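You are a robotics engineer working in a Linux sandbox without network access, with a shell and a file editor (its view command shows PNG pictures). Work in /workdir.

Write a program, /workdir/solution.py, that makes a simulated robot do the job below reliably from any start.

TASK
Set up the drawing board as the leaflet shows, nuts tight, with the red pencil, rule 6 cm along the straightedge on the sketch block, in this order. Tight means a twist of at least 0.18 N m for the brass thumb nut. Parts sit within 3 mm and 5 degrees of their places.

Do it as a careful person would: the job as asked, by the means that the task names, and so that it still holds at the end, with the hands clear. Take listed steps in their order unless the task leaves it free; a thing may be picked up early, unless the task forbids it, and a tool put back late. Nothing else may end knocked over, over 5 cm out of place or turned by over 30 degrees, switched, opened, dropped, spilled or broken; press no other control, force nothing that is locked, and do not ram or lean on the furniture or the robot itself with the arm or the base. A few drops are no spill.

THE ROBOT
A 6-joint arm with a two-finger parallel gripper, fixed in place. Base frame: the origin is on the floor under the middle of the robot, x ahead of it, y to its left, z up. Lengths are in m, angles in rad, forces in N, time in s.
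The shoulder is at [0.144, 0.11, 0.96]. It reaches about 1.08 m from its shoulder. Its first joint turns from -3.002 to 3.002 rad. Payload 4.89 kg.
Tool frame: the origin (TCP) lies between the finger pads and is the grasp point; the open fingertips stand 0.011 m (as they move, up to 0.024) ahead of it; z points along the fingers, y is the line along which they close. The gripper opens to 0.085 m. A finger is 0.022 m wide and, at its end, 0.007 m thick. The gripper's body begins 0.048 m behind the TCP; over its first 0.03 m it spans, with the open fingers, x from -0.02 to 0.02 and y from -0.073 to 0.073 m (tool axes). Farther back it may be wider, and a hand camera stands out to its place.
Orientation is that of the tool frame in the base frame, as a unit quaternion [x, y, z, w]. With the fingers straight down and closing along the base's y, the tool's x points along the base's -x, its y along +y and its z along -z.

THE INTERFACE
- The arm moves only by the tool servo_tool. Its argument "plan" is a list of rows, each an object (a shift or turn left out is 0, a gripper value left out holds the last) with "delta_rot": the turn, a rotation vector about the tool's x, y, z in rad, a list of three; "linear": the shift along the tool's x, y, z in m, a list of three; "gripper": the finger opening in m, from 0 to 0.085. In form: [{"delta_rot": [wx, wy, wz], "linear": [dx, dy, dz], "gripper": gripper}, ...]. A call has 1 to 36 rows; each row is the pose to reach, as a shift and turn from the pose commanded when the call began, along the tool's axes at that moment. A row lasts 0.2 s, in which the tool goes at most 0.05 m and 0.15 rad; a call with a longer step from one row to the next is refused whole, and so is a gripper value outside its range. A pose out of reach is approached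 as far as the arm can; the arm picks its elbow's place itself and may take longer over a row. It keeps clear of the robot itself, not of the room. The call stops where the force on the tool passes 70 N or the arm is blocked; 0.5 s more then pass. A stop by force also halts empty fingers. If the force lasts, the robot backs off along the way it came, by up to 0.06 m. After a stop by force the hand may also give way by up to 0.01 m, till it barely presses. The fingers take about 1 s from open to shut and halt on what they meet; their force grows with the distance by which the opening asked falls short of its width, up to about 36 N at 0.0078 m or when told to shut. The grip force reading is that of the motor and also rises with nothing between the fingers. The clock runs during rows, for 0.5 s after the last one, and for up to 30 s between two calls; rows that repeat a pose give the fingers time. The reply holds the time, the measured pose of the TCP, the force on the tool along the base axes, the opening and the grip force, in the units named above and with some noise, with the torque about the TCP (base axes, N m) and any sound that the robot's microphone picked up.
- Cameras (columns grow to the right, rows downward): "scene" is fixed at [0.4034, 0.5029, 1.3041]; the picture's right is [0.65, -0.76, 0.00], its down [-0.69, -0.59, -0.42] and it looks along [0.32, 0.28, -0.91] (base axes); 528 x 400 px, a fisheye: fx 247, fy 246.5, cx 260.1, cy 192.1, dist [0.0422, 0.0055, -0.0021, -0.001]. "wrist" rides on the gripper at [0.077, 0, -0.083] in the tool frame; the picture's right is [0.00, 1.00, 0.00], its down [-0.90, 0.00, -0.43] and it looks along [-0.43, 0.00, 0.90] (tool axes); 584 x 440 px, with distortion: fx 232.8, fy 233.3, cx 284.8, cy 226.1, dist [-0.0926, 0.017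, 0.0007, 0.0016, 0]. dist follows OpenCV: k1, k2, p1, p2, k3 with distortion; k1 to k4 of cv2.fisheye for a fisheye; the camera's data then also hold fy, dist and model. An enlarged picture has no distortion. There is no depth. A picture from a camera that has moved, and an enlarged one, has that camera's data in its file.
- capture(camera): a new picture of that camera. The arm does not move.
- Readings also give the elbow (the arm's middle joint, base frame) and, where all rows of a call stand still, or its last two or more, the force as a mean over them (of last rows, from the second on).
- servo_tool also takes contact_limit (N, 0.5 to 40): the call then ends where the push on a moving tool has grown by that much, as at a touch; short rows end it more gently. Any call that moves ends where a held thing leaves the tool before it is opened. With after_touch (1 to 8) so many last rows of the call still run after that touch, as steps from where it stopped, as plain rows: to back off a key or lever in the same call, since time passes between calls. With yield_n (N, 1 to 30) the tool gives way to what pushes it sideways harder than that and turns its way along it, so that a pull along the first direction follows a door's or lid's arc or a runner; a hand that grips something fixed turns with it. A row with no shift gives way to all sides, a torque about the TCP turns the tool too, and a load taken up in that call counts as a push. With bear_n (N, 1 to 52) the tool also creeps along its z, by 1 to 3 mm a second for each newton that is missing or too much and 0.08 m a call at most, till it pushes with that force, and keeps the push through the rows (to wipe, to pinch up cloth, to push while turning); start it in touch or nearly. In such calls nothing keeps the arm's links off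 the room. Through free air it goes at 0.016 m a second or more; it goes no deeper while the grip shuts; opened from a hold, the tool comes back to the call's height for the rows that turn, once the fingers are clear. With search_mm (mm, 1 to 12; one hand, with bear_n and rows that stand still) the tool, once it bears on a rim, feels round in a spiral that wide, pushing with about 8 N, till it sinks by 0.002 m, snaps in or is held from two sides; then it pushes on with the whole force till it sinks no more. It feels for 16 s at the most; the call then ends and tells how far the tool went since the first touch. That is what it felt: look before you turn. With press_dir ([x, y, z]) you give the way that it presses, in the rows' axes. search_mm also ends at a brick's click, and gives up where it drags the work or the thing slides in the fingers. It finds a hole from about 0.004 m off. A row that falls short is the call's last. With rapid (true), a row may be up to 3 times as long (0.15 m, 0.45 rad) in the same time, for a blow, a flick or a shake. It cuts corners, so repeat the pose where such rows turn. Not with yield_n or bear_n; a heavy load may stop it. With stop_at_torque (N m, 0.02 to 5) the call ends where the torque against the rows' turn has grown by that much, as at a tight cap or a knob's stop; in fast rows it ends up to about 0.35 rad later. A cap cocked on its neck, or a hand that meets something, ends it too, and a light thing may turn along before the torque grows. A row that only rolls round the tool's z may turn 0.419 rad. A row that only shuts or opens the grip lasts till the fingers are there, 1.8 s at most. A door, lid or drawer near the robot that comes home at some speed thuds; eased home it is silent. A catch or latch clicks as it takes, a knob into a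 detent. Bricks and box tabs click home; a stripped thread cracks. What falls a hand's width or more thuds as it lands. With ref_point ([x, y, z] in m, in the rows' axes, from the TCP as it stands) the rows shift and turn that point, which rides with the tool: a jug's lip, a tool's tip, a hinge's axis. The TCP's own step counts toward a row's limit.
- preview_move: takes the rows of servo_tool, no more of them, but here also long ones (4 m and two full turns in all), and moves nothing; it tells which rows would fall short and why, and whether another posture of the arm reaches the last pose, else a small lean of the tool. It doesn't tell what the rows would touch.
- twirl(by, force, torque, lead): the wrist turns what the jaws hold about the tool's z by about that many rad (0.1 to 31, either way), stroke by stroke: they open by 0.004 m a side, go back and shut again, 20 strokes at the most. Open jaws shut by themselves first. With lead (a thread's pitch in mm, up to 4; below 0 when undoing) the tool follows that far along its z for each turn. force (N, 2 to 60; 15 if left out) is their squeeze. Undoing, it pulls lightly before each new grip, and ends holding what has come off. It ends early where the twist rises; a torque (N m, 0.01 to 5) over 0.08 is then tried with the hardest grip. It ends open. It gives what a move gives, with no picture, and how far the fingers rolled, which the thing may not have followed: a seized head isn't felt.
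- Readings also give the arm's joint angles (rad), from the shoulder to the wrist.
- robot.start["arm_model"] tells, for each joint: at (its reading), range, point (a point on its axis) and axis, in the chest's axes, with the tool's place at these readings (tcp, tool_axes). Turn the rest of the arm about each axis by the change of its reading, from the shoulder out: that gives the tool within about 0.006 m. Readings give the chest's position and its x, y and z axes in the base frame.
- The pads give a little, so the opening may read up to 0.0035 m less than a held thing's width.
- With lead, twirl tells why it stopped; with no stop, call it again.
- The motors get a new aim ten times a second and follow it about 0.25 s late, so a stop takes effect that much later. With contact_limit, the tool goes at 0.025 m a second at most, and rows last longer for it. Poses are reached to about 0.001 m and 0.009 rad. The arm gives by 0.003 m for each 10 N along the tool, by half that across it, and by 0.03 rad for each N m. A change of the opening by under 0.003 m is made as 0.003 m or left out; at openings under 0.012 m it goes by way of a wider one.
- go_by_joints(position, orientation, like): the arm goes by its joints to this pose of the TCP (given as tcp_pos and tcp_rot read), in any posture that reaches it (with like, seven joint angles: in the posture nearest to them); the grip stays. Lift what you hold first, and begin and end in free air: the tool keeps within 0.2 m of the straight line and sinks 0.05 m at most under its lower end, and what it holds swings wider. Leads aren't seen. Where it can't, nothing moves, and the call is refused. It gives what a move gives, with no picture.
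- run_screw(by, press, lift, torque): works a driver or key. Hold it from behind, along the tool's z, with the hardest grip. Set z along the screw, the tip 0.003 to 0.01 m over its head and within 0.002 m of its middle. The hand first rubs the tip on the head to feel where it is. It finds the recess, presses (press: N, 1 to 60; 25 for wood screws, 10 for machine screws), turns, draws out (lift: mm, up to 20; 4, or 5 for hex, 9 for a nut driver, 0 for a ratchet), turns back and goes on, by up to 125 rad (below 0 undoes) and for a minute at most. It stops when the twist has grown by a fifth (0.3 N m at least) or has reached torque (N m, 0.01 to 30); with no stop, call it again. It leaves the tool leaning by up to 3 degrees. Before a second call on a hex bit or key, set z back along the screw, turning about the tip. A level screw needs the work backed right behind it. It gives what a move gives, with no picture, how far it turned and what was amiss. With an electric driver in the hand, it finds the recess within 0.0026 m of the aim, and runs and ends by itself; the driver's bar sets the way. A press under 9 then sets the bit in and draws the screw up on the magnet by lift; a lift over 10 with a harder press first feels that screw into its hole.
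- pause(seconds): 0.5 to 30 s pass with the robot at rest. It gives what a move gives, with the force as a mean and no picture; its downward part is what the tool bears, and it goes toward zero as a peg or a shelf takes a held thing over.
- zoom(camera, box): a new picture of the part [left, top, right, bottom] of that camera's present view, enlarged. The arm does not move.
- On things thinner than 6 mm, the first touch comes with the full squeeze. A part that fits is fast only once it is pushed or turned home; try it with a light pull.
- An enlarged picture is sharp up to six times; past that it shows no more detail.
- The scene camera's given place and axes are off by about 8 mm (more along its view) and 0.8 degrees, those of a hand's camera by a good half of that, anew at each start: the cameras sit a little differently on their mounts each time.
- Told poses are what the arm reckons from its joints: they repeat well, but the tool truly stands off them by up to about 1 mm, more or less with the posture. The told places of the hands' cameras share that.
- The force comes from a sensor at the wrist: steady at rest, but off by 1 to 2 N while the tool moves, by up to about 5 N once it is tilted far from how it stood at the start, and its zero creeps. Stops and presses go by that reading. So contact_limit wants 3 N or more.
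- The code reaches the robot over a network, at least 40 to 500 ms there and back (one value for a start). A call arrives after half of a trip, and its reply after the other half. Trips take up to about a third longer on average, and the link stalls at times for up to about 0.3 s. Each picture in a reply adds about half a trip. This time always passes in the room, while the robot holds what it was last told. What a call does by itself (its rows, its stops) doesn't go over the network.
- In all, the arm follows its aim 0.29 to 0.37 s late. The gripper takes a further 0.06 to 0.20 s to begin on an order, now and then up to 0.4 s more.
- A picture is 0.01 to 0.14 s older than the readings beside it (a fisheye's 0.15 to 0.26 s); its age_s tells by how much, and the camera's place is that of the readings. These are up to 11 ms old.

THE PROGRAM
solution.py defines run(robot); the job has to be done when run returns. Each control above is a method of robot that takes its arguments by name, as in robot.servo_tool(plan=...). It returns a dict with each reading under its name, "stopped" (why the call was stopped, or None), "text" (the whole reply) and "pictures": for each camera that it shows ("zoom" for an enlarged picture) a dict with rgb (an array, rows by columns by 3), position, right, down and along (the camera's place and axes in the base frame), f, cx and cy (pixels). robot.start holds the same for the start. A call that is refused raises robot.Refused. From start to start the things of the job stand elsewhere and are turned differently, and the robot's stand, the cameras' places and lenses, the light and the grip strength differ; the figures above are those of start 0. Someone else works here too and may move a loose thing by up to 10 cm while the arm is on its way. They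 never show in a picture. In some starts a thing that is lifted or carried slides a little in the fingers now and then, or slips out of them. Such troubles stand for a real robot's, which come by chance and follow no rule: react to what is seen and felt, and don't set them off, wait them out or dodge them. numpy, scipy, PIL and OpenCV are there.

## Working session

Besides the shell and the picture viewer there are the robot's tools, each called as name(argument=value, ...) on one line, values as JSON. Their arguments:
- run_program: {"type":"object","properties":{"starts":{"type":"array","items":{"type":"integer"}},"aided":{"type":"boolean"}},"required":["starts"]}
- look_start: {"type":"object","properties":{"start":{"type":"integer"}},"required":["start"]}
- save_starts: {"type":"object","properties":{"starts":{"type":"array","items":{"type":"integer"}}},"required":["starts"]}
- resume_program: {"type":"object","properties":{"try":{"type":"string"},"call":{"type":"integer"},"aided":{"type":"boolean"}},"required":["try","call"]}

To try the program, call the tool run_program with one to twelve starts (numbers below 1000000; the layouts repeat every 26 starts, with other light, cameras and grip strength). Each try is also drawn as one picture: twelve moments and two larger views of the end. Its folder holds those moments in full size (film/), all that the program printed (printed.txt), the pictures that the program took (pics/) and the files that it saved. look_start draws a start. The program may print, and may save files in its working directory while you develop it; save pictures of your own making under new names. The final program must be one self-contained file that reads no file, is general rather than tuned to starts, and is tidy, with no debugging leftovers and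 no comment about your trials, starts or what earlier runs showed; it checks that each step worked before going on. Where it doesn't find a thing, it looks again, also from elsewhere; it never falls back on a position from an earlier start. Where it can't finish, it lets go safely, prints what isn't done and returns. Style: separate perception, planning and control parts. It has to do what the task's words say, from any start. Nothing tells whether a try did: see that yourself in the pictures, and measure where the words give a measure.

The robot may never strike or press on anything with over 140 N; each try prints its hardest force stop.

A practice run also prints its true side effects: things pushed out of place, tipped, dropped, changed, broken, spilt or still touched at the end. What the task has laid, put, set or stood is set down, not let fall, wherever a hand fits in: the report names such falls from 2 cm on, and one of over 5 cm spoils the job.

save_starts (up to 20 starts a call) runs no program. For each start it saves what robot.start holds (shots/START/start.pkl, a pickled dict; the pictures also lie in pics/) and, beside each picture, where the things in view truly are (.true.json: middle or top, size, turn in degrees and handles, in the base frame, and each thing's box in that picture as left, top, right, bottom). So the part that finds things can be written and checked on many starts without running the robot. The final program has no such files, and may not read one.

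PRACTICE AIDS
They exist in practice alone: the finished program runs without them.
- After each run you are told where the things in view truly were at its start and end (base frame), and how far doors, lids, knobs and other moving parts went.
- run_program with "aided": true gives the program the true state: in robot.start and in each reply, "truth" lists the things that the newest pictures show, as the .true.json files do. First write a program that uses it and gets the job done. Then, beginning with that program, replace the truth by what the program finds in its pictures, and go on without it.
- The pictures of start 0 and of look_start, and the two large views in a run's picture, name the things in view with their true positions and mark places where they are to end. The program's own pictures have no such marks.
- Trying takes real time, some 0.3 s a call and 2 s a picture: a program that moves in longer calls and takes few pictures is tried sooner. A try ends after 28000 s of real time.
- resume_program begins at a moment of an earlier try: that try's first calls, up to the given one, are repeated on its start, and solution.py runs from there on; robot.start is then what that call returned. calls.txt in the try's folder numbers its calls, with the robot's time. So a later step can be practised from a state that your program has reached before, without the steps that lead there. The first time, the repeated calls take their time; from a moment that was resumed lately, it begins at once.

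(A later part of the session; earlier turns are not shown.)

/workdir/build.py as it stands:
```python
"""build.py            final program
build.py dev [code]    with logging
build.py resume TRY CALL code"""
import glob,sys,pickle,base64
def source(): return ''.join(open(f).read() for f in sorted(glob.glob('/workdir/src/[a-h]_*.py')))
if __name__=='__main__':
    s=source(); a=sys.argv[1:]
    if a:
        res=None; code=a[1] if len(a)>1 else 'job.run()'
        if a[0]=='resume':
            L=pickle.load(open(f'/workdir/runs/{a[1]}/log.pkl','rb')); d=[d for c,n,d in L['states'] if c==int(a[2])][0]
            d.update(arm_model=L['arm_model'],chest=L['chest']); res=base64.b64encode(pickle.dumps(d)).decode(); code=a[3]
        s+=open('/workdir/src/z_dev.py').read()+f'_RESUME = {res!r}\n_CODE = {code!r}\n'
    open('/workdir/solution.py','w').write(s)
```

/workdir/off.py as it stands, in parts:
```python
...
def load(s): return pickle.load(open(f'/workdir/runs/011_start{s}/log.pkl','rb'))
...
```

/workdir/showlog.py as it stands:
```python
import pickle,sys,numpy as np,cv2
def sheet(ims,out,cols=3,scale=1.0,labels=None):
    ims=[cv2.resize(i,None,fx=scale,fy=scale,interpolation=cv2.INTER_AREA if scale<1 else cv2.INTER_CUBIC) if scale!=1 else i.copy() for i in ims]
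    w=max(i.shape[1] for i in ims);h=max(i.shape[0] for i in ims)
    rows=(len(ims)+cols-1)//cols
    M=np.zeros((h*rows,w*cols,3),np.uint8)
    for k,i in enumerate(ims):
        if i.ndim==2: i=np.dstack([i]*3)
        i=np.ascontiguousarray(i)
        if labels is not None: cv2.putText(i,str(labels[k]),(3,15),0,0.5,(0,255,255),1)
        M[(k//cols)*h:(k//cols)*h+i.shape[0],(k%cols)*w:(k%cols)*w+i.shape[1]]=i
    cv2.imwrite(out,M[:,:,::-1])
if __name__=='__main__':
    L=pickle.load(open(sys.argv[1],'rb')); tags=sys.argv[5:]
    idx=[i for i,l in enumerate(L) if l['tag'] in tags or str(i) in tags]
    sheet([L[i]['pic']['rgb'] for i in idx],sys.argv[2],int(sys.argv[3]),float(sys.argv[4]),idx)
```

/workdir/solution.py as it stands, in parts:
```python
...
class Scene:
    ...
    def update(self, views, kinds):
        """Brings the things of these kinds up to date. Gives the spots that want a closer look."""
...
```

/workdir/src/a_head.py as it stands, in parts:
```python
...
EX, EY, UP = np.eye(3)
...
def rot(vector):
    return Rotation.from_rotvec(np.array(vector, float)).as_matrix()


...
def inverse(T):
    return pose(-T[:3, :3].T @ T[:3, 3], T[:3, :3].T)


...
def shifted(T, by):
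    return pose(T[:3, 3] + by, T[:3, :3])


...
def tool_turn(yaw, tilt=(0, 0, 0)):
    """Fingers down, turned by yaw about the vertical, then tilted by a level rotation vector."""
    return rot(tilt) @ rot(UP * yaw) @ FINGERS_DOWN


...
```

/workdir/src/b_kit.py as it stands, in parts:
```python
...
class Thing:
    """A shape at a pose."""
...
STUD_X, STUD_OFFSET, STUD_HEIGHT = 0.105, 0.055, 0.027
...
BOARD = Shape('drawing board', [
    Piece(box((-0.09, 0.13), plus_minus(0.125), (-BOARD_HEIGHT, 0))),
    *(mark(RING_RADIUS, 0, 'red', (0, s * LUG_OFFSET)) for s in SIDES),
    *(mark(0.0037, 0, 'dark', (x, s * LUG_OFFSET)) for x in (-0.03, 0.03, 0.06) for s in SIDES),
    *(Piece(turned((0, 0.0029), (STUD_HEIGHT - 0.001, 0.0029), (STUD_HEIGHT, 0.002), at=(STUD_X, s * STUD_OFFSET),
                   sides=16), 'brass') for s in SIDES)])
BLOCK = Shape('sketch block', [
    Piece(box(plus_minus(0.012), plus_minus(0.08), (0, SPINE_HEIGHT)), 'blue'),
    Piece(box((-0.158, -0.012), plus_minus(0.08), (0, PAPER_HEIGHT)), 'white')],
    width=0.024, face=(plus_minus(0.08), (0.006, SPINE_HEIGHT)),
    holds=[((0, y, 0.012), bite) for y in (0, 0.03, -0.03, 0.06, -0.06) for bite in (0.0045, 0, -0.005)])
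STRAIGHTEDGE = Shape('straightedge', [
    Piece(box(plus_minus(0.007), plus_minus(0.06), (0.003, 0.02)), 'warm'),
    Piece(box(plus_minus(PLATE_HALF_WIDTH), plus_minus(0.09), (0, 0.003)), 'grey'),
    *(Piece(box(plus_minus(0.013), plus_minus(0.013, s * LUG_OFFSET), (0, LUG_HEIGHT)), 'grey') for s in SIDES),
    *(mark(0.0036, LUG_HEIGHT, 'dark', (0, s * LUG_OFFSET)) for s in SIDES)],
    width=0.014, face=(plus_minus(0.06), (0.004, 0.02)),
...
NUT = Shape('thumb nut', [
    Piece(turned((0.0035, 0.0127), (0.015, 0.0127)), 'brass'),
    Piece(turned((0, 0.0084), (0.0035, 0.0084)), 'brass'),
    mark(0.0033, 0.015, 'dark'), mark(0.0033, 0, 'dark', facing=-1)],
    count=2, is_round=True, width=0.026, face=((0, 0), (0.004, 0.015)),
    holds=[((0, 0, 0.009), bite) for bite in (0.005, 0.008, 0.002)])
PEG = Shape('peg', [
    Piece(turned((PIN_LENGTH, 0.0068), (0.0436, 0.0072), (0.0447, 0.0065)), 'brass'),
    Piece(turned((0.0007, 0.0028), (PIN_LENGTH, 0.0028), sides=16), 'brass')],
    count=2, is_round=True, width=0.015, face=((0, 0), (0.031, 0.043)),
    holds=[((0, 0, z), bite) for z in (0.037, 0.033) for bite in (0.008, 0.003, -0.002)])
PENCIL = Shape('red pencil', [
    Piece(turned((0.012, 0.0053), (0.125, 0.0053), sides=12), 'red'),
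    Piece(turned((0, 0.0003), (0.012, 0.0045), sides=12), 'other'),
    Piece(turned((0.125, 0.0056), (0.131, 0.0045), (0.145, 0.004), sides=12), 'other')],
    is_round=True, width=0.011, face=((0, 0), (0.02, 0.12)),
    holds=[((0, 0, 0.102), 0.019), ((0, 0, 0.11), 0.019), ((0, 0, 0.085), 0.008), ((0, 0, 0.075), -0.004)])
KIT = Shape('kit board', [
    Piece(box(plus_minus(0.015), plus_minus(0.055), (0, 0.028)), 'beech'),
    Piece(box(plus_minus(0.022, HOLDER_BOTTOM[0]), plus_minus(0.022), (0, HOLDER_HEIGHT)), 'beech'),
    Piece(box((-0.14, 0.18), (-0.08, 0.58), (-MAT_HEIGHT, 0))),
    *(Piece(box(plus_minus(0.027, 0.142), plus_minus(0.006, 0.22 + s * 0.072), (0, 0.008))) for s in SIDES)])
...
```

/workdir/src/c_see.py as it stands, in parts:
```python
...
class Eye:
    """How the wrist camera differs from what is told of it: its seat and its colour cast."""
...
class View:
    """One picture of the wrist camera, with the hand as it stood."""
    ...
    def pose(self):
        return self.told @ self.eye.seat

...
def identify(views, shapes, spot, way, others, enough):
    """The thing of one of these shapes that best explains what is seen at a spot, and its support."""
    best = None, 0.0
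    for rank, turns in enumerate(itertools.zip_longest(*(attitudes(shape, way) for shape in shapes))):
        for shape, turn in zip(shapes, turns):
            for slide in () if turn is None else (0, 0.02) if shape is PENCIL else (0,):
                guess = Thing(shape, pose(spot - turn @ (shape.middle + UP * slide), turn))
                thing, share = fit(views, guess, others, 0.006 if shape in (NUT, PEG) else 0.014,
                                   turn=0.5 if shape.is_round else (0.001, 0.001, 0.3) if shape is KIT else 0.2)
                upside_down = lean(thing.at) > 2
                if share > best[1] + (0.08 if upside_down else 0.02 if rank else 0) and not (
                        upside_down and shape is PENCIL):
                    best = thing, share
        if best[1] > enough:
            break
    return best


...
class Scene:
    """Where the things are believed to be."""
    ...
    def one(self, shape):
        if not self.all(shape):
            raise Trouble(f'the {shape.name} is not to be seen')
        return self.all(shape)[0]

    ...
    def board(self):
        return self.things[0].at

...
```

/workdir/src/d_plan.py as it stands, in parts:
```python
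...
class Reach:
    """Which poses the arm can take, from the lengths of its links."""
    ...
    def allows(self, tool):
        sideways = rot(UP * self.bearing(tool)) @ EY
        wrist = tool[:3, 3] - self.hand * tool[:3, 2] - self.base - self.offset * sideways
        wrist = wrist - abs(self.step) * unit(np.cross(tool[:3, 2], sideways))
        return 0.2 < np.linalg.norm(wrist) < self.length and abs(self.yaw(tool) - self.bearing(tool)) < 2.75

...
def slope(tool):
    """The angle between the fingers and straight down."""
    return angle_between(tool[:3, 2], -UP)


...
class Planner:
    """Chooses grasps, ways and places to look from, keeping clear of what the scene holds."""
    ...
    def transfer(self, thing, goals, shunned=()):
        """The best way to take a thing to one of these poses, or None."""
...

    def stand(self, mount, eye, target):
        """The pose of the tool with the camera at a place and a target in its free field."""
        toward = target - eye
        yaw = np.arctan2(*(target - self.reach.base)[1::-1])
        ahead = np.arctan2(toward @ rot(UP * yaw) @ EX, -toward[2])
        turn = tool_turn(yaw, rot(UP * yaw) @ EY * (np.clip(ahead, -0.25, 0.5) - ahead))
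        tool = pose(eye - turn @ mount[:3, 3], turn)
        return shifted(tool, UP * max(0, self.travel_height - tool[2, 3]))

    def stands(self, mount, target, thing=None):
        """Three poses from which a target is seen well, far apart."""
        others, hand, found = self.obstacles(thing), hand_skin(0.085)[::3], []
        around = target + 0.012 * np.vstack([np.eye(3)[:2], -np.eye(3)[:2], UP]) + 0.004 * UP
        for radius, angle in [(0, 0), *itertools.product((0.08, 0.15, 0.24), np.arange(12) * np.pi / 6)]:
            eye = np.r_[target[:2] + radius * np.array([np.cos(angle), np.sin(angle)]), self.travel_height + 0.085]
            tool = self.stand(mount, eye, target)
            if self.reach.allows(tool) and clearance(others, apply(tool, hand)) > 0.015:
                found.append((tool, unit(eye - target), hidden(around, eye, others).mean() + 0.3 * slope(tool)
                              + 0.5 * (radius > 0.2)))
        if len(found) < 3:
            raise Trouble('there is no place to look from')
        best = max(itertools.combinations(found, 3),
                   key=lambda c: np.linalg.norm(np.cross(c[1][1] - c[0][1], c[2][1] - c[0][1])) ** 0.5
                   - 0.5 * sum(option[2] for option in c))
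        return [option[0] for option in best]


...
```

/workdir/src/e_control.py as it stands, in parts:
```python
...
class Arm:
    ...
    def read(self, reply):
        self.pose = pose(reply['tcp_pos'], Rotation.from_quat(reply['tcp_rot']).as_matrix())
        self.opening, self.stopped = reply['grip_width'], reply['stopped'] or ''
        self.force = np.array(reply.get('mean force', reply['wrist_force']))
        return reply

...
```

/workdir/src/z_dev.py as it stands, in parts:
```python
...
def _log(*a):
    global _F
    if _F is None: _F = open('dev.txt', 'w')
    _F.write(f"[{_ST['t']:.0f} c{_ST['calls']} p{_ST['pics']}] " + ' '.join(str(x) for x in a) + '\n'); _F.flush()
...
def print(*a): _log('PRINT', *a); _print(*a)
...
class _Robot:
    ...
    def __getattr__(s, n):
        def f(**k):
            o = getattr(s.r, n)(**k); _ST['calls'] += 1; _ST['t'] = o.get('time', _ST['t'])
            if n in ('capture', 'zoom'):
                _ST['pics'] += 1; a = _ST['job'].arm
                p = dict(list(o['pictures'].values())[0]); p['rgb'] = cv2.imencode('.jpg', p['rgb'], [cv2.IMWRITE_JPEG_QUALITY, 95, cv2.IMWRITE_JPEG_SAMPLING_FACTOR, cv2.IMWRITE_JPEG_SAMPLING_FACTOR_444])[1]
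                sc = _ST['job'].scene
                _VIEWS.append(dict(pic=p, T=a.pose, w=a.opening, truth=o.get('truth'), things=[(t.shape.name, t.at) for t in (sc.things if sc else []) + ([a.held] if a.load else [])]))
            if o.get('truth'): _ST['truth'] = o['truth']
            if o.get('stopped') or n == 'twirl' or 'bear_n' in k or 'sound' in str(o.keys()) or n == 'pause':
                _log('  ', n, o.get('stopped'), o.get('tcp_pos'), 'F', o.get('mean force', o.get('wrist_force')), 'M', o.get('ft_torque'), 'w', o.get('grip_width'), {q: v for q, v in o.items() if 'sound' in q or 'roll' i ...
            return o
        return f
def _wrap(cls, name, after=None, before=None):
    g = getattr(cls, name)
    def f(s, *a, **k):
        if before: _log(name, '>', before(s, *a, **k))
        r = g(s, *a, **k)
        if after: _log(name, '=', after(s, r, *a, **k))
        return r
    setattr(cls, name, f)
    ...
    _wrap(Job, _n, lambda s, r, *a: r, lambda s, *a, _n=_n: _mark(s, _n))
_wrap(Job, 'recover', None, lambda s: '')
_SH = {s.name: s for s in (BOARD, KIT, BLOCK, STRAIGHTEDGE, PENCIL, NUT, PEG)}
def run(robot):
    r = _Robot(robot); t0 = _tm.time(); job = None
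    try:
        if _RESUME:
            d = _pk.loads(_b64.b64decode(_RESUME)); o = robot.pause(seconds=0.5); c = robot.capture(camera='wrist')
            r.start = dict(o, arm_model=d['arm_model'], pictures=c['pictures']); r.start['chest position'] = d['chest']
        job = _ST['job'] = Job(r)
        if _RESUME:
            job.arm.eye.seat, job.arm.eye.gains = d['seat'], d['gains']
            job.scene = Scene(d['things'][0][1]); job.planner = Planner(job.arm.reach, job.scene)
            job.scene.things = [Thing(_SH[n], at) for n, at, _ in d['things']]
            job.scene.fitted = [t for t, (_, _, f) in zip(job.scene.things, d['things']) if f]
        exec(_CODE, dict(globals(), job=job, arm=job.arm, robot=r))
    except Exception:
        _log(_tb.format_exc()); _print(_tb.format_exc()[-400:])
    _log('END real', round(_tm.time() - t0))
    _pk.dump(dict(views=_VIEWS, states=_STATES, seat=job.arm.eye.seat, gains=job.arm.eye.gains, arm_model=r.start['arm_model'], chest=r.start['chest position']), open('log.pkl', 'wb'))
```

```bash
cd /workdir; for s in 0 3 9 11; do echo "== $s"; cut -c1-260 runs/012_start$s/dev.txt; done; cat off.py; ls runs
```

```text
== 0
[33 c18 p8] find_board = [0.5947 0.3908 0.7597] yaw -0.03 seat [ 1.6713 -0.8168  2.0537]
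[59 c34 p16] survey = kit board [  35.3 -219.5  -20.1] lean 0.0 yaw -0.2; sketch block [157.1 235.5 -20.3] lean 0.8 yaw -26.7; straightedge [176.9   0.  -12.3] lean 2.7 yaw -180.0; red pencil [ 136.2 -221.5  -28.4] lean 1.8 yaw -6.1; peg [ 218.5 -228.4  -29.7]
[59 c34 p16] fit_part > 
[73 c42 p20] survey = sketch block [157.1 235.5 -20.3] lean 0.8 yaw -26.7
[80 c51 p26] examine = sketch block [157.2 235.8 -20.3] lean 0.0 yaw -26.8 s0.85
[80 c51 p26] take > slope 0>0 open 0.038 yaw 63>90 grasp [  0.     -30.      31.3262]
[92 c58 p27] touch = False [0.7383 0.5987 0.7704]
[95 c60 p27] take = sketch block [157.2 235.4 -20.3] lean 0.0 yaw -26.7 s0.85 w 0.024 load [-30.6273  -0.      31.1274]
[100 c62 p28] regard s0.66 shift [-0.745   0.0976  0.3855] turn [0.  0.1 0. ]
[100 c63 p29] track_board = True [0.5948 0.3908 0.7597] yaw -0.04 s0.92
[107 c68 p29]    servo_tool stopped in row 7: the force on the tool changed by as much as was asked; the commanded pose now lies on the row's line, as far along as the tool got [0.7007, 0.3591, 0.8172] F [-0.2, 1.0, 1.0] M [-0.13, -0.06, 0.0] w 0.024 {}
[107 c68 p29] touch = True sketch block [105.8  -0.1  26.1] lean 0.1 yaw 0.2
[116 c73 p29]    servo_tool stopped in row 23: the force on the tool changed by as much as was asked; the commanded pose now lies on the row's line, as far along as the tool got [0.7002, 0.3597, 0.7906] F [-0.7, 0.1, 0.7] M [-0.15, -0.11, -0.05] w 0.024 {}
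[116 c73 p29] touch = True sketch block [105.3   0.4  -0.5] lean 0.0 yaw 0.2
[119 c75 p29] touch = False [0.7003 0.3597 0.8211]
[120 c76 p29] fit_part = False
[120 c76 p29] fit_part > 
[132 c85 p35] track_board = True [0.5947 0.3911 0.7597] yaw -0.07 s0.7
[132 c85 p35] examine = sketch block [105.8  -0.9  -0. ] lean 0.0 yaw 0.1 s0.75
[132 c85 p35] fit_part = True
[132 c85 p35] fit_part > 
[144 c93 p39] survey = red pencil [ 136.4 -221.6  -28.4] lean 1.8 yaw -6.1; peg [ 218.7 -228.5  -29.7] lean 2.1 yaw 0.5; thumb nut [  79.  -273.7  -18.2] lean 7.3 yaw 3.9; thumb nut [  -5.5 -301.1  -23.1] lean 54.5 yaw 5.3; peg [ -65.6 -277.4  -20.1] lean 0.7 
[154 c102 p45] examine = thumb nut [  80.3 -274.   -20.3] lean 0.0 yaw 6.7 s0.92
[154 c102 p45] take > slope 0>0 open 0.040 yaw -0>30 grasp [ 0.      0.     27.7018]
[164 c108 p46] touch = False [0.6743 0.1171 0.7675]
[167 c110 p46] take = thumb nut [  80.3 -274.2  -20.3] lean 0.0 yaw 0.1 s0.93 w 0.0257 load [-0.4314 -0.     28.0552]
[168 c111 p46]    servo_tool stopped in row 5: the held thing left the tool; the commanded pose is now the measured one [0.6739, 0.1175, 0.8457] F [-0.4, 0.2, 0.1] M [-0.05, -0.05, -0.04] w 0.0 {}
[168 c111 p46] PRINT Mishap: the thumb nut left the fingers.
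[168 c111 p46] recover > 
[172 c113 p46] touch = False [0.6738 0.1176 0.8855]
[175 c115 p46] fit_part > 
[186 c123 p50] survey = red pencil [ 136.4 -221.6  -28.4] lean 1.8 yaw -6.1; peg [ 218.7 -228.5  -29.7] lean 2.1 yaw 0.5; thumb nut [  -5.5 -301.1  -23.1] lean 54.5 yaw 5.3; peg [ -65.6 -277.4  -20.1] lean 0.7 yaw -2.1; thumb nut [  79.4 -272.5  -18.5] lean 4.
[196 c132 p56] examine = thumb nut [  80.3 -272.8  -20.3] lean 0.0 yaw 3.7 s0.9
[196 c132 p56] take > slope 0>0 open 0.034 yaw 30>30 grasp [ 0.      0.     27.7018]
[208 c139 p57] touch = False [0.6746 0.1181 0.7675]
[210 c141 p57] take = thumb nut [  80.4 -273.1  -20.3] lean 0.0 yaw 0.1 s0.93 w 0.0252 load [-0.1379  0.     28.1539]
[219 c144 p58] regard s0.83 shift [-0.1984  0.2863  0.1415] turn [ 0.  -0.1 -0. ]
[219 c145 p59] track_board = True [0.5945 0.3907 0.7597] yaw -0.11 s0.84
[224 c148 p59]    servo_tool stopped in row 9: the force on the tool changed by as much as was asked; the commanded pose now lies on the row's line, as far along as the tool got [0.7, 0.4453, 0.8096] F [-0.1, -0.1, 0.8] M [-0.01, -0.03, 0.0] w 0.0252 {}
[224 c148 p59] touch = True thumb nut [105.4  55.3  21.6] lean 0.2 yaw 0.0
[227 c150 p59] touch = False [0.6994 0.445  0.8395]
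[228 c151 p59] fit_part = False
[228 c151 p59] fit_part > 
[238 c160 p65] track_board = True [0.5945 0.391  0.7597] yaw -0.10 s0.79
[238 c160 p65] examine = thumb nut [105.   54.9  21.6] lean 0.0 yaw -2.9 s0.79
[238 c160 p65] fit_part = True
[238 c160 p65] END real 258
== 3
[39 c18 p8] find_board = [0.6956 0.3392 0.7593] yaw -0.34 seat [ 0.284   3.7134 -9.2736]
[72 c34 p16] survey = kit board [  36.2 -219.6  -20.3] lean 0.0 yaw -0.2; sketch block [ 34.6 317.3 -19.9] lean 0.7 yaw 30.5; straightedge [177.    0.1 -11.9] lean 1.7 yaw -179.9; red pencil [ 136.6 -225.8  -19. ] lean 2.4 yaw 2.2; peg [  65.  -171.6  -20. ] l
[72 c34 p16] fit_part > 
[86 c42 p20] survey = sketch block [ 34.6 317.3 -19.9] lean 0.7 yaw 30.5
[98 c51 p26] examine = sketch block [ 34.7 317.1 -20.5] lean 0.0 yaw 30.5 s0.82
[98 c51 p26] take > slope 40>40 open 0.038 yaw -60>-90 grasp [ -0.     -18.5291  34.0821]
[117 c57 p27] touch = False [0.7409 0.6408 0.7731]
[121 c59 p27] take = sketch block [ 34.2 317.3 -20.4] lean 0.1 yaw 30.7 s0.96 w 0.024 load [-8.3467 -0.     37.7872]
[128 c61 p28] regard s0.86 shift [ 0.1079 -0.1338 -0.8533] turn [ 0.   0.2 -0. ]
[128 c62 p29] track_board = False [0.6956 0.3392 0.7593] yaw -0.34 s0.0
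[143 c65 p30] track_board = True [0.6958 0.3394 0.7593] yaw -0.34 s0.6
[156 c68 p31] regard s0.89 shift [ 0.0198 -0.0016  0.3674] turn [ 0.  -0.1  0. ]
[166 c71 p31]    servo_tool stopped in row 25: the force on the tool changed by as much as was asked; the commanded pose now lies on the row's line, as far along as the tool got [0.801, 0.3216, 0.7932] F [0.5, -1.1, -0.7] M [0.29, 0.1, 0.04] w 0.024 {}
[166 c71 p31] touch = True sketch block [105.3   0.6   0.1] lean 0.1 yaw -0.2
[170 c73 p31] touch = False [0.8012 0.3017 0.8157]
[171 c74 p31] fit_part = False
[171 c74 p31] fit_part > 
[189 c84 p37] track_board = True [0.6958 0.3397 0.7593] yaw -0.29 s0.71
[189 c84 p37] examine = sketch block [105.9   0.3  -0. ] lean 0.0 yaw -0.1 s0.81
[189 c84 p37] fit_part = True
[189 c84 p37] fit_part > 
[206 c92 p41] survey = red pencil [ 136.2 -226.4  -19. ] lean 2.4 yaw 2.1; peg [  64.7 -172.1  -19.9] lean 2.1 yaw -1.6; thumb nut [ 129.2 -309.   -27.9] lean 18.4 yaw 0.5; thumb nut [  67.4 -301.5  -23.1] lean 59.1 yaw 5.6; peg [ -41.  -184.8  -20.1] lean 0.9
[220 c101 p47] examine = thumb nut [  67.5 -302.4  -22. ] lean 47.7 yaw 6.8 s0.38
[220 c101 p47] take > slope 48>0 open 0.040 yaw -88>15 grasp [ 0.      0.     27.7018]
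[243 c109 p48] touch = False [0.7626 0.0163 0.756 ]
[247 c111 p48] take = thumb nut [  67.1 -302.9  -22. ] lean 47.7 yaw -87.8 s0.87 w 0.0257 load [-0.228  0.    27.531]
[268 c115 p49] regard s0.8 shift [-0.3185 -0.1426 -0.3733] turn [ 0.  -0.1 -0. ]
[268 c116 p50] track_board = True [0.6955 0.3396 0.7593] yaw -0.28 s0.86
[275 c119 p50]    servo_tool stopped in row 9: the force on the tool changed by as much as was asked; the commanded pose now lies on the row's line, as far along as the tool got [0.8, 0.3944, 0.809] F [0.0, -0.3, -0.1] M [0.01, 0.02, -0.01] w 0.0251 {}
[275 c119 p50] touch = True thumb nut [104.9  55.4  22.5] lean 0.3 yaw 15.1
[279 c121 p50] touch = False [0.8001 0.3948 0.8389]
[281 c122 p50] fit_part = False
[281 c122 p50] fit_part > 
[291 c131 p56] track_board = True [0.6954 0.3401 0.7593] yaw -0.15 s0.76
[291 c131 p56] examine = thumb nut [105.   54.7  22.1] lean 0.0 yaw 16.0 s0.57
[291 c131 p56] fit_part = True
[291 c131 p56] END real 324
== 9
[33 c18 p8] find_board = [0.6953 0.3402 0.7594] yaw -0.03 seat [-3.5538 -1.6136 -7.8359]
[62 c34 p16] survey = kit board [  35.3 -220.2  -20.1] lean 0.0 yaw 0.0; sketch block [187.  279.2 -18.8] lean 1.5 yaw -0.1; straightedge [177.3  -0.1 -11.5] lean 0.3 yaw 179.9; red pencil [ 135.1 -221.   -17.2] lean 1.5 yaw 3.3; thumb nut [  99.6 -281.9  -18.
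[62 c34 p16] fit_part > 
[74 c42 p20] survey = sketch block [187.  279.2 -18.8] lean 1.5 yaw -0.1
[74 c42 p20] PRINT Mishap: there is no place to look from.
[74 c42 p20] recover > 
[78 c44 p20] touch = False [0.712  0.4401 1.0063]
[80 c46 p20] fit_part > 
[90 c54 p24] survey = sketch block [187.  279.2 -18.8] lean 1.5 yaw -0.1
[90 c54 p24] PRINT Mishap: there is no place to look from.
[90 c54 p24] recover > 
[95 c56 p24] touch = False [0.6842 0.6116 1.0057]
[97 c58 p24] fit_part > 
[107 c66 p28] survey = sketch block [187.  279.2 -18.8] lean 1.5 yaw -0.1
[107 c66 p28] PRINT Mishap: there is no place to look from.
[107 c66 p28] recover > 
[111 c68 p28] touch = False [0.7128 0.4405 1.0058]
[113 c70 p28] fit_part > 
[123 c78 p32] survey = sketch block [187.  279.2 -18.8] lean 1.5 yaw -0.1
[123 c78 p32] PRINT Mishap: there is no place to look from.
[123 c78 p32] recover > 
[127 c80 p32] touch = False [0.684  0.6124 1.0057]
[129 c82 p32] fit_part > 
[140 c90 p36] survey = sketch block [187.  279.2 -18.8] lean 1.5 yaw -0.1
[140 c90 p36] PRINT Mishap: there is no place to look from.
[140 c90 p36] recover > 
[144 c92 p36] touch = False [0.7125 0.4404 1.0062]
[146 c94 p36] fit_part > 
[156 c102 p40] survey = sketch block [187.  279.2 -18.8] lean 1.5 yaw -0.1
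[156 c102 p40] PRINT Mishap: there is no place to look from.
[156 c102 p40] recover > 
[160 c104 p40] touch = False [0.6842 0.6117 1.006 ]
[162 c106 p40] fit_part > 
[172 c114 p44] survey = sketch block [187.  279.2 -18.8] lean 1.5 yaw -0.1
[172 c114 p44] PRINT Mishap: there is no place to look from.
[172 c114 p44] recover > 
[176 c116 p44] touch = False [0.7123 0.44   1.0063]
[178 c118 p44] fit_part > 
[188 c126 p48] survey = sketch block [187.  279.2 -18.8] lean 1.5 yaw -0.1
[188 c126 p48] PRINT Mishap: there is no place to look from.
[188 c126 p48] recover > 
[192 c128 p48] touch = False [0.6841 0.6121 1.0058]
[195 c130 p48] fit_part > 
[205 c138 p52] survey = sketch block [187.  279.2 -18.8] lean 1.5 yaw -0.1
[205 c138 p52] PRINT Mishap: there is no place to look from.
[205 c138 p52] recover > 
[209 c140 p52] touch = False [0.7121 0.4401 1.0064]
[211 c142 p52] fit_part > 
[221 c150 p56] survey = sketch block [187.  279.2 -18.8] lean 1.5 yaw -0.1
[221 c150 p56] PRINT Mishap: there is no place to look from.
[221 c150 p56] recover > 
[225 c152 p56] touch = False [0.684  0.6115 1.0056]
[227 c154 p56] Traceback (most recent call last):
  File "solution.py", line 1624, in run
    exec(_CODE, dict(globals(), job=job, arm=job.arm, robot=r))
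    ~~~~^^^^^^^^^^^^^^^^^^^^^^^^^^^^^^^^^^^^^^^^^^^^^^^^^^^^^^^
  File "<string>", line 4, in <module>
  File "solution.py", line 1480, in mount_block
    self.insist(self.fit_part, BLOCK, Place(pose((STUD_X, 0, 0)), STUD_HEIGHT, 0.003), [])
    ~~~~~~~~~~~^^^^^^^^^^^^^^^^^^^^^^^^^^^^^^^^^^^^^^^^^^^^^^^^^^^^^^^^^^^^^^^^^^^^^^^^^^^
  File "solution.py", line 1394, in insist
    raise Trouble('it failed again and again')
<run_path>.Trouble: it failed again and again

[227 c154 p56] END real 216
== 11
[33 c18 p8] find_board = [0.5952 0.2403 0.7595] yaw -0.01 seat [ 1.9648  2.146  -2.898 ]
[61 c34 p16] survey = kit board [  35.2 -219.8  -19.6] lean 0.0 yaw 179.8; sketch block [108.  255.6 -20.9] lean 1.0 yaw -0.0; straightedge [176.9  -0.1 -12.2] lean 0.9 yaw -179.8; red pencil [ 135.5 -221.2    7. ] lean 2.4 yaw 1.4; thumb nut [ -11.1 -249.1  -
[61 c34 p16] fit_part > 
[77 c42 p20] survey = sketch block [108.  255.6 -20.9] lean 1.0 yaw -0.0
[88 c51 p26] examine = sketch block [108.  255.4 -20.3] lean 0.0 yaw -0.1 s0.77
[88 c51 p26] take > slope 0>0 open 0.038 yaw 90>90 grasp [ 0.      0.     31.3262]
[99 c56 p27] touch = False [0.7032 0.4948 0.7709]
[102 c58 p27] take = sketch block [107.6 255.2 -20.3] lean 0.0 yaw -0.0 s0.94 w 0.0239 load [-0.7334 -0.     31.8553]
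[107 c60 p28] regard s0.66 shift [ 0.1776 -0.0409  0.0296] turn [-0.   0.2 -0. ]
[107 c61 p29] track_board = True [0.595  0.2404 0.7595] yaw -0.02 s0.88
[116 c64 p29]    servo_tool stopped in row 25: the force on the tool changed by as much as was asked; the commanded pose now lies on the row's line, as far along as the tool got [0.7001, 0.2398, 0.791] F [-0.4, 0.0, -0.1] M [0.05, -0.1, 0.03] w 0.0239 {}
[116 c64 p29] touch = True sketch block [105.   -0.   -0.4] lean 0.2 yaw -0.1
[119 c66 p29] touch = False [0.6998 0.2399 0.8207]
[120 c67 p29] fit_part = False
[120 c67 p29] fit_part > 
[133 c76 p35] track_board = True [0.5951 0.2405 0.7595] yaw -0.05 s0.65
[133 c76 p35] examine = sketch block [105.2  -0.3  -0. ] lean 0.0 yaw -0.1 s0.88
[133 c76 p35] fit_part = True
[133 c76 p35] fit_part > 
[146 c84 p39] survey = red pencil [ 135.7 -221.3    7. ] lean 2.4 yaw 1.5; thumb nut [ -10.9 -249.3  -20.9] lean 4.7 yaw 0.9; peg [ 197.3 -244.2  -21.3] lean 2.5 yaw 0.1; peg [ 204.8 -283.2  -20.7] lean 1.0 yaw -2.1; thumb nut [ -98.1 -215.5  -20.1] lean 4.9 y
[156 c93 p45] examine = thumb nut [ -11.8 -249.1  -19.8] lean 0.0 yaw 2.1 s0.93
[156 c93 p45] take > slope 0>0 open 0.040 yaw -15>15 grasp [ 0.      0.     27.7018]
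[169 c100 p46] touch = False [ 0.5828 -0.0091  0.7677]
[172 c102 p46] take = thumb nut [ -11.7 -249.   -19.8] lean 0.0 yaw 0.1 s0.9 w 0.026 load [-0.064  0.    28.115]
[178 c104 p47] regard s0.87 shift [-0.2273  0.2094 -0.064 ] turn [ 0. -0.  0.]
[178 c105 p48] track_board = True [0.5954 0.2404 0.7595] yaw 0.01 s0.84
[184 c108 p48]    servo_tool stopped in row 9: the force on the tool changed by as much as was asked; the commanded pose now lies on the row's line, as far along as the tool got [0.7, 0.2952, 0.8096] F [-0.3, -0.5, -0.1] M [0.09, -0.02, 0.05] w 0.026 {}
[184 c108 p48] touch = True thumb nut [105.   55.1  22. ] lean 0.2 yaw 29.9
[187 c110 p48] touch = False [0.7    0.2951 0.8396]
[188 c111 p48] fit_part = False
[188 c111 p48] fit_part > 
[199 c120 p54] track_board = True [0.5953 0.2408 0.7595] yaw 0.03 s0.77
[199 c120 p54] examine = thumb nut [104.9  54.8  22. ] lean 0.0 yaw 33.0 s0.83
[199 c120 p54] fit_part = True
[199 c120 p54] END real 207
import pickle,time,sys
from build import source
open('/workdir/tmp/sol.py','w').write(source())
sys.path.insert(0,'/workdir/tmp')
from sol import *
import sol
from showlog import sheet
np.set_printoptions(precision=4,suppress=True,linewidth=160)
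def load(s): return pickle.load(open(f'/workdir/runs/011_start{s}/log.pkl','rb'))
def V(l,eye):
    T=l['T'] if 'T' in l else pose(l['p'],l['R'])
    return View(l['pic'],eye,T,l['w'])
def tr(l,name): return [t for t in l['truth'] if t['name']==name]
def setup(L):
    eye=Eye(); vs=[V(l,eye) for l in L if l['tag']=='cal']; B,sc=calibrate(eye,vs); B=level_pose(B[:3,3],wrap(2*heading(B))/2); balance(eye,vs,B)
    return eye,B
def draw(v,items,hand=False,crop=None,scale=1):
    im=cv2.resize(v.rgb,None,fx=scale,fy=scale,interpolation=cv2.INTER_CUBIC) if scale!=1 else v.rgb.copy()
    im=np.clip(im*1.3,0,255).astype(np.uint8)
    for th in items:
        shape,at=th.shape,th.at
        for col in dict.fromkeys(p.colour for p in shape.pieces):
            P,N=silhouette(v,[p for p in shape.pieces if p.colour==col],at,3)
            for u in (v.project(P)+0.5)*scale-0.5:
                if abs(u).max()<5000: cv2.circle(im,tuple((u*8).round().astype(int).tolist()),4,(0,255,0) if col else (0,200,255),-1,cv2.LINE_8,3)
    if hand:
        m=cv2.resize(v.fingers.astype(np.uint8),im.shape[1::-1],interpolation=cv2.INTER_NEAREST); cv2.drawContours(im,cv2.findContours(m,cv2.RETR_LIST,cv2.CHAIN_APPROX_NONE)[0],-1,(255,0,255),1)
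    return im
001_start0
003_start0
004_start0
005_start6
006_start8
007_start11
007_start34
007_start7
007_start8
008_start8
009_start8
011_start1
011_start10
011_start11
011_start12
011_start2
011_start3
011_start4
011_start5
011_start6
011_start7
011_start8
011_start9
012_start0
012_start11
012_start3
012_start9
```

View /workdir/start0/pics/000_scene.png

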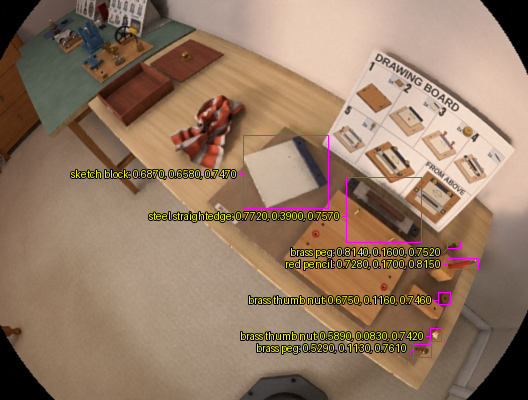

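```bash
cd /workdir; python3 - <<'E'
import re
p='src/d_plan.py'; s=open(p).read()
old=s[s.index("    def stand(self, mount, eye, target):"):s.index("    def stands(self")]
new='''    def stand(self, mount, eye, target):
        """The pose of the tool with the camera at a place and a target in its free field."""
        toward = target - eye
        yaw = np.arctan2(*(target - self.reach.base)[1::-1])
        ahead = np.arctan2(toward @ rot(UP * yaw) @ EX, -toward[2])
        for most in (0.5, 0.3, 0.1, -0.1):
            turn = tool_turn(yaw, rot(UP * yaw) @ EY * (np.clip(ahead, -0.25, most) - ahead))
            tool = pose(eye - turn @ mount[:3, 3], turn)
            tool = shifted(tool, UP * max(0, self.travel_height - tool[2, 3]))
            if self.reach.allows(tool):
                break
        return tool

'''
s=s.replace(old,new)
s=s.replace("itertools.product((0.08, 0.15, 0.24), np.arange(12) * np.pi / 6)","itertools.product((0.08, 0.15, 0.24, 0.32), np.arange(12) * np.pi / 6)")
s=s.replace("+ 0.5 * (radius > 0.2)))","+ 5 * max(0, radius - 0.15)))")
open(p,'w').write(s)
p='src/c_see.py'; s=open(p).read()
s=s.replace("        if best[1] > enough:\n            break","        if best[1] > enough and best[0].shape.is_round:\n            break")
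open(p,'w').write(s)
E
cat > t10.py <<'E'
from off import *
L=pickle.load(open('runs/012_start9/log.pkl','rb'))
c,n,d=L['states'][0]
SH={s.name:s for s in (BOARD, KIT, BLOCK, STRAIGHTEDGE, PENCIL, NUT, PEG)}
st=pickle.load(open('shots/9/start.pkl','rb'))
reach=Reach(st); sc=Scene(d['things'][0][1]); sc.things=[Thing(SH[n],a) for n,a,_ in d['things']]
pl=Planner(reach,sc)
T=pose(st['tcp_pos'],Rotation.from_quat(st['tcp_rot']).as_matrix()); mount=inverse(T)@View(st['pictures']['wrist'],Eye(),T,0.085).told
print(reach.length,reach.hand,reach.base)
for t in sc.things[2:]:
    t0=time.time(); S=pl.stands(mount,t.middle,t)
    print(t.shape.name,t.middle,[((s@mount)[:3,3]-t.middle,round(np.degrees(slope(s)))) for s in S],time.time()-t0)
b=sc.one(BLOCK); p=pl.transfer(b,[sc.board@pose((STUD_X,0,0))]); print(p and np.degrees(slope(b.at@p.grasp)))
E
python3 t10.py
```

```text
0.8050395332521993 0.2420226 [0.06   0.0001 0.96  ]
sketch block [0.8824 0.6196 0.7485] [(array([-0.1299, -0.075 ,  0.2668]), 35), (array([-0.075 , -0.1299,  0.2668]), 33), (array([-0.12  , -0.2078,  0.2668]), 11)] 0.08708071708679199
straightedge [0.8725 0.3401 0.7594] [(array([-0.1299,  0.075 ,  0.256 ]), 0), (array([-0.1299, -0.075 ,  0.256 ]), 2), (array([ 0.   , -0.15 ,  0.256]), 18)] 0.10729217529296875
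red pencil [0.8285 0.1192 0.8107] [(array([0.    , 0.08  , 0.2047]), 0), (array([-0.15  ,  0.    ,  0.2047]), 7), (array([ 0.    , -0.15  ,  0.2047]), 0)] 0.10307931900024414
thumb nut [0.7953 0.0581 0.7498] [(array([0.    , 0.15  , 0.2655]), 0), (array([-0.15  ,  0.    ,  0.2655]), 1), (array([ 0.    , -0.15  ,  0.2655]), 0)] 0.16238832473754883
thumb nut [0.6874 0.0441 0.7484] [(array([0.075 , 0.1299, 0.2691]), 3), (array([-0.15 ,  0.   ,  0.267]), 1), (array([ 0.075 , -0.1299,  0.267 ]), 0)] 0.29079484939575195
peg [0.8924 0.0496 0.7739] [(array([-0.04  ,  0.0693,  0.2415]), 0), (array([-0.15  ,  0.    ,  0.2415]), 3), (array([-0.075 , -0.1299,  0.2415]), 0)] 0.09032821655273438
peg [0.6049 0.1238 0.7738] [(array([0.075 , 0.1299, 0.2502]), 9), (array([-0.15  ,  0.    ,  0.2416]), 3), (array([ 0.075 , -0.1299,  0.2416]), 0)] 0.33899879455566406
38.545849228598634
```

```bash
cd /workdir; cat > build.py <<'E'
"""build.py            final program
build.py dev [code]    with logging
build.py resume TRY:CALL[,TRY:CALL] code"""
import glob,sys,pickle,base64,re
def source(): return ''.join(open(f).read() for f in sorted(glob.glob('/workdir/src/[a-h]_*.py')))
if __name__=='__main__':
    s=source(); a=sys.argv[1:]
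    if a:
        res=None; code=a[1] if len(a)>1 else 'job.run()'
        if a[0]=='resume':
            ds=[]
            for tc in a[1].split(','):
                tr,call=tc.split(':')
                L=pickle.load(open(f'/workdir/runs/{tr}/log.pkl','rb')); d=[d for c,n,d in L['states'] if c==int(call)][0]
                t=float(re.findall(r'\[(\d+) c%s '%call,open(f'/workdir/runs/{tr}/dev.txt').read())[0])
                d.update(arm_model=L['arm_model'],chest=L['chest'],t=t,call=int(call)); ds.append(d)
            res=base64.b64encode(pickle.dumps(ds)).decode(); code=a[2]
        s+=open('/workdir/src/z_dev.py').read()+f'_RESUME = {res!r}\n_CODE = {code!r}\n'
    open('/workdir/solution.py','w').write(s)
E
python3 - <<'E'
p='/workdir/src/z_dev.py'; s=open(p).read()
s=s.replace("d = _pk.loads(_b64.b64decode(_RESUME)); o = robot.pause(seconds=0.5); c = robot.capture(camera='wrist')",
"o = robot.pause(seconds=0.5); c = robot.capture(camera='wrist'); d = min(_pk.loads(_b64.b64decode(_RESUME)), key=lambda d: abs(d['t'] - o['time'])); _ST['calls'] = d['call'] + 2")
s=s.replace("_wrap(Job, 'recover', None, lambda s: '')","""_wrap(Job, 'recover', None, lambda s: '')
_wrap(Arm, 'roll', lambda s, r, a, *x, **k: f"{a:.1f} {s.pose[:3,3]} w {s.opening} F {s.force} M {_ST.get('M')}")""")
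s=s.replace("            if o.get('truth'): _ST['truth'] = o['truth']","            if o.get('truth'): _ST['truth'] = o['truth']\n            _ST['M'] = o.get('ft_torque')\n            if n == 'twirl': _log(o['text'][:420].replace('\\n', ' | '))")
open(p,'w').write(s)
E
cat > st.py <<'E'
import pickle,sys
for t in sys.argv[1:]:
    L=pickle.load(open(f'/workdir/runs/{t}/log.pkl','rb')); print(t,[(c,n) for c,n,d in L['states']])
E
python3 st.py 012_start0 012_start3; tail -3 runs/012_start0/calls.txt; tail -3 runs/012_start3/calls.txt
python3 build.py resume 012_start0:160,012_start3:131 "
print(job.tighten(job.scene.fitted[-1]))
_mark(job,'end'); _log('end')"
```

```text
012_start0 [(34, 'fit_part'), (76, 'fit_part'), (85, 'fit_part'), (115, 'fit_part'), (151, 'fit_part'), (160, 'end')]
012_start3 [(34, 'fit_part'), (74, 'fit_part'), (84, 'fit_part'), (122, 'fit_part'), (131, 'end')]
158 237.5 s servo_tool
159 237.6 s capture
160 237.6 s zoom
129 291.4 s servo_tool
130 291.8 s capture
131 292.4 s zoom
```

resume_program(try="012_start0", call=160)

```text
start 0: the program ran to its end; ended at 371 s after 40 calls; force stops 0; side effects: none; picture: runs/013_start0/film.png
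truly, at the start (base frame, m): sketch block middle [0.687, 0.658, 0.747], turned -117.0 degrees; steel straightedge middle [0.772, 0.39, 0.757], turned -90.0 degrees; brass peg middle [0.814, 0.16, 0.752], turned 96.0 degrees; brass peg middle [0.529, 0.113, 0.761], turned 155.0 degrees; brass thumb nut middle [0.589, 0.083, 0.742], turned -173.0 degrees; brass thumb nut middle [0.675, 0.116, 0.746], turned -171.0 degrees; red pencil middle [0.728, 0.17, 0.815], turned -90.0 degrees
truly, at the end (base frame, m): sketch block middle [0.628, 0.389, 0.767], turned -90.0 degrees; steel straightedge middle [0.772, 0.39, 0.757], turned -90.0 degrees; brass peg middle [0.814, 0.16, 0.752], turned 96.0 degrees; brass peg middle [0.529, 0.113, 0.761], turned 155.0 degrees; brass thumb nut middle [0.589, 0.083, 0.742], turned -172.0 degrees; brass thumb nut middle [0.7, 0.445, 0.782], turned 168.0 degrees; red pencil middle [0.728, 0.169, 0.815], turned -90.0 degrees; drawing board leaflet middle [0.928, 0.42, 0.863], turned -90.0 degrees; ruling kit board middle [0.65, 0.42, 0.762], turned -90.0 degrees; beech drawing board middle [0.615, 0.39, 0.762], turned -90.0 degrees
True
```

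```bash
cd /workdir; cut -c1-330 runs/013*/dev.txt
```

```text
[0 c162 p0] tighten > 
[251 c167 p0] touch = False [0.6994 0.4453 0.807 ]
[256 c169 p0] roll = 5.3 [0.6994 0.4448 0.8062] w 0.0252 F [-0.1  0.1  1.2] M [-0.03, -0.01, 0.0]
[261 c171 p0] roll = -5.3 [0.6997 0.4456 0.807 ] w 0.0343 F [-0.2 -0.3  0.2] M [0.0, -0.04, -0.02]
[266 c173 p0] roll = 5.3 [0.6997 0.4452 0.806 ] w 0.0252 F [ 0.4  0.2 -1.2] M [-0.05, 0.01, -0.02]
[271 c175 p0] roll = -5.3 [0.6997 0.4457 0.8067] w 0.0343 F [ 0.  -0.6  0.4] M [0.06, 0.03, -0.02]
[276 c177 p0] roll = 5.3 [0.6997 0.4452 0.806 ] w 0.0257 F [ 0.  -0.3  1. ] M [0.0, 0.01, 0.03]
[281 c179 p0] roll = -5.3 [0.7002 0.4456 0.8064] w 0.0343 F [-0.2 -0.5  0.8] M [0.05, -0.01, -0.01]
[286 c181 p0] roll = 5.3 [0.7    0.4455 0.8057] w 0.0257 F [-0.1 -0.4 -1.7] M [-0.01, -0.07, -0.05]
[292 c183 p0] roll = -5.3 [0.6997 0.4459 0.8067] w 0.0343 F [-0.1 -0.4  0.6] M [0.02, -0.02, -0.02]
[297 c185 p0] roll = 5.3 [0.6995 0.4453 0.806 ] w 0.026 F [ 0.2 -0.6 -1.7] M [0.05, 0.02, -0.03]
[303 c187 p0] roll = -5.3 [0.7    0.4456 0.807 ] w 0.0348 F [-0.4 -0.2  0.8] M [0.01, -0.07, -0.01]
[305 c188 p0] roll = 2.6 [0.6997 0.4454 0.8069] w 0.0348 F [-0.2 -0.2  0.9] M [0.01, -0.04, -0.02]
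[356 c189 p0] time: 355.6 | tcp_pos: [0.6997, 0.4452, 0.8058] | tcp_rot: [0.486, 0.874, -0.001, -0.002] | wrist_force: [-0.6, -0.3, 0.7] | mean force: [-0.59, -0.42, 0.73] | ft_torque: [0.01, -0.1, -0.02] | grip_width: 0.0393 | grasp_force: 0.0 | joint angles: [0.435, 0.867, 0.0, 1.201, 2.063, 1.567, 1.45] | elbow: [0.3509, 0.14
[356 c189 p0]    twirl the twist at the wrist rose to the torque asked for [0.6997, 0.4452, 0.8058] F [-0.59, -0.42, 0.73] M [0.01, -0.1, -0.02] w 0.0393 {'fingers rolled': 11.118}
[371 c200 p6] track_board = True [0.5945 0.391  0.7597] yaw -0.04 s0.8
[371 c200 p6] examine = thumb nut [105.   54.8  16. ] lean 0.0 yaw -4.2 s0.71
[371 c200 p6] tighten = True
[371 c200 p6] PRINT True
[371 c200 p6] end
[371 c200 p6] END real 206
```

```bash
cd /workdir; python3 st.py 013_start0; tail -2 runs/013_start0/calls.txt
python3 build.py resume 013_start0:200 "
job.insist(job.fit_part, NUT, Place(pose((STUD_X, -STUD_OFFSET, STUD_HEIGHT - 0.0045)), 0.0045, 0.002), [])
job.insist(job.tighten, job.scene.fitted[-1])
job.lay_straightedge()
job.push_in_pegs()
job.rule_line()
_mark(job,'end'); _log('end')"
```

```text
013_start0 [(162, 'tighten'), (200, 'end')]
199 370.9 s capture
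200 371.0 s zoom
```

resume_program(try="013_start0", call=200)

```text
start 0: the program ran to its end; ended at 915 s after 322 calls; force stops 0; side effects: none; picture: runs/014_start0/film.png
truly, at the start (base frame, m): sketch block middle [0.687, 0.658, 0.747], turned -117.0 degrees; steel straightedge middle [0.772, 0.39, 0.757], turned -90.0 degrees; brass peg middle [0.814, 0.16, 0.752], turned 96.0 degrees; brass peg middle [0.529, 0.113, 0.761], turned 155.0 degrees; brass thumb nut middle [0.589, 0.083, 0.742], turned -173.0 degrees; brass thumb nut middle [0.675, 0.116, 0.746], turned -171.0 degrees; red pencil middle [0.728, 0.17, 0.815], turned -90.0 degrees
truly, at the end (base frame, m): sketch block middle [0.628, 0.389, 0.767], turned -90.0 degrees; steel straightedge middle [0.596, 0.391, 0.774], turned -90.0 degrees; brass peg middle [0.596, 0.287, 0.771], turned 78.0 degrees; brass peg middle [0.596, 0.493, 0.771], turned -177.0 degrees; brass thumb nut middle [0.7, 0.335, 0.782], turned -82.0 degrees; brass thumb nut middle [0.7, 0.445, 0.782], turned 168.0 degrees; red pencil middle [0.731, 0.17, 0.815], turned -90.0 degrees; beech drawing board middle [0.615, 0.39, 0.762], turned -90.0 degrees; ruling kit board middle [0.65, 0.42, 0.762], turned -90.0 degrees; drawing board leaflet middle [0.928, 0.42, 0.863], turned -90.0 degrees
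The line measures 6.2 cm.
```

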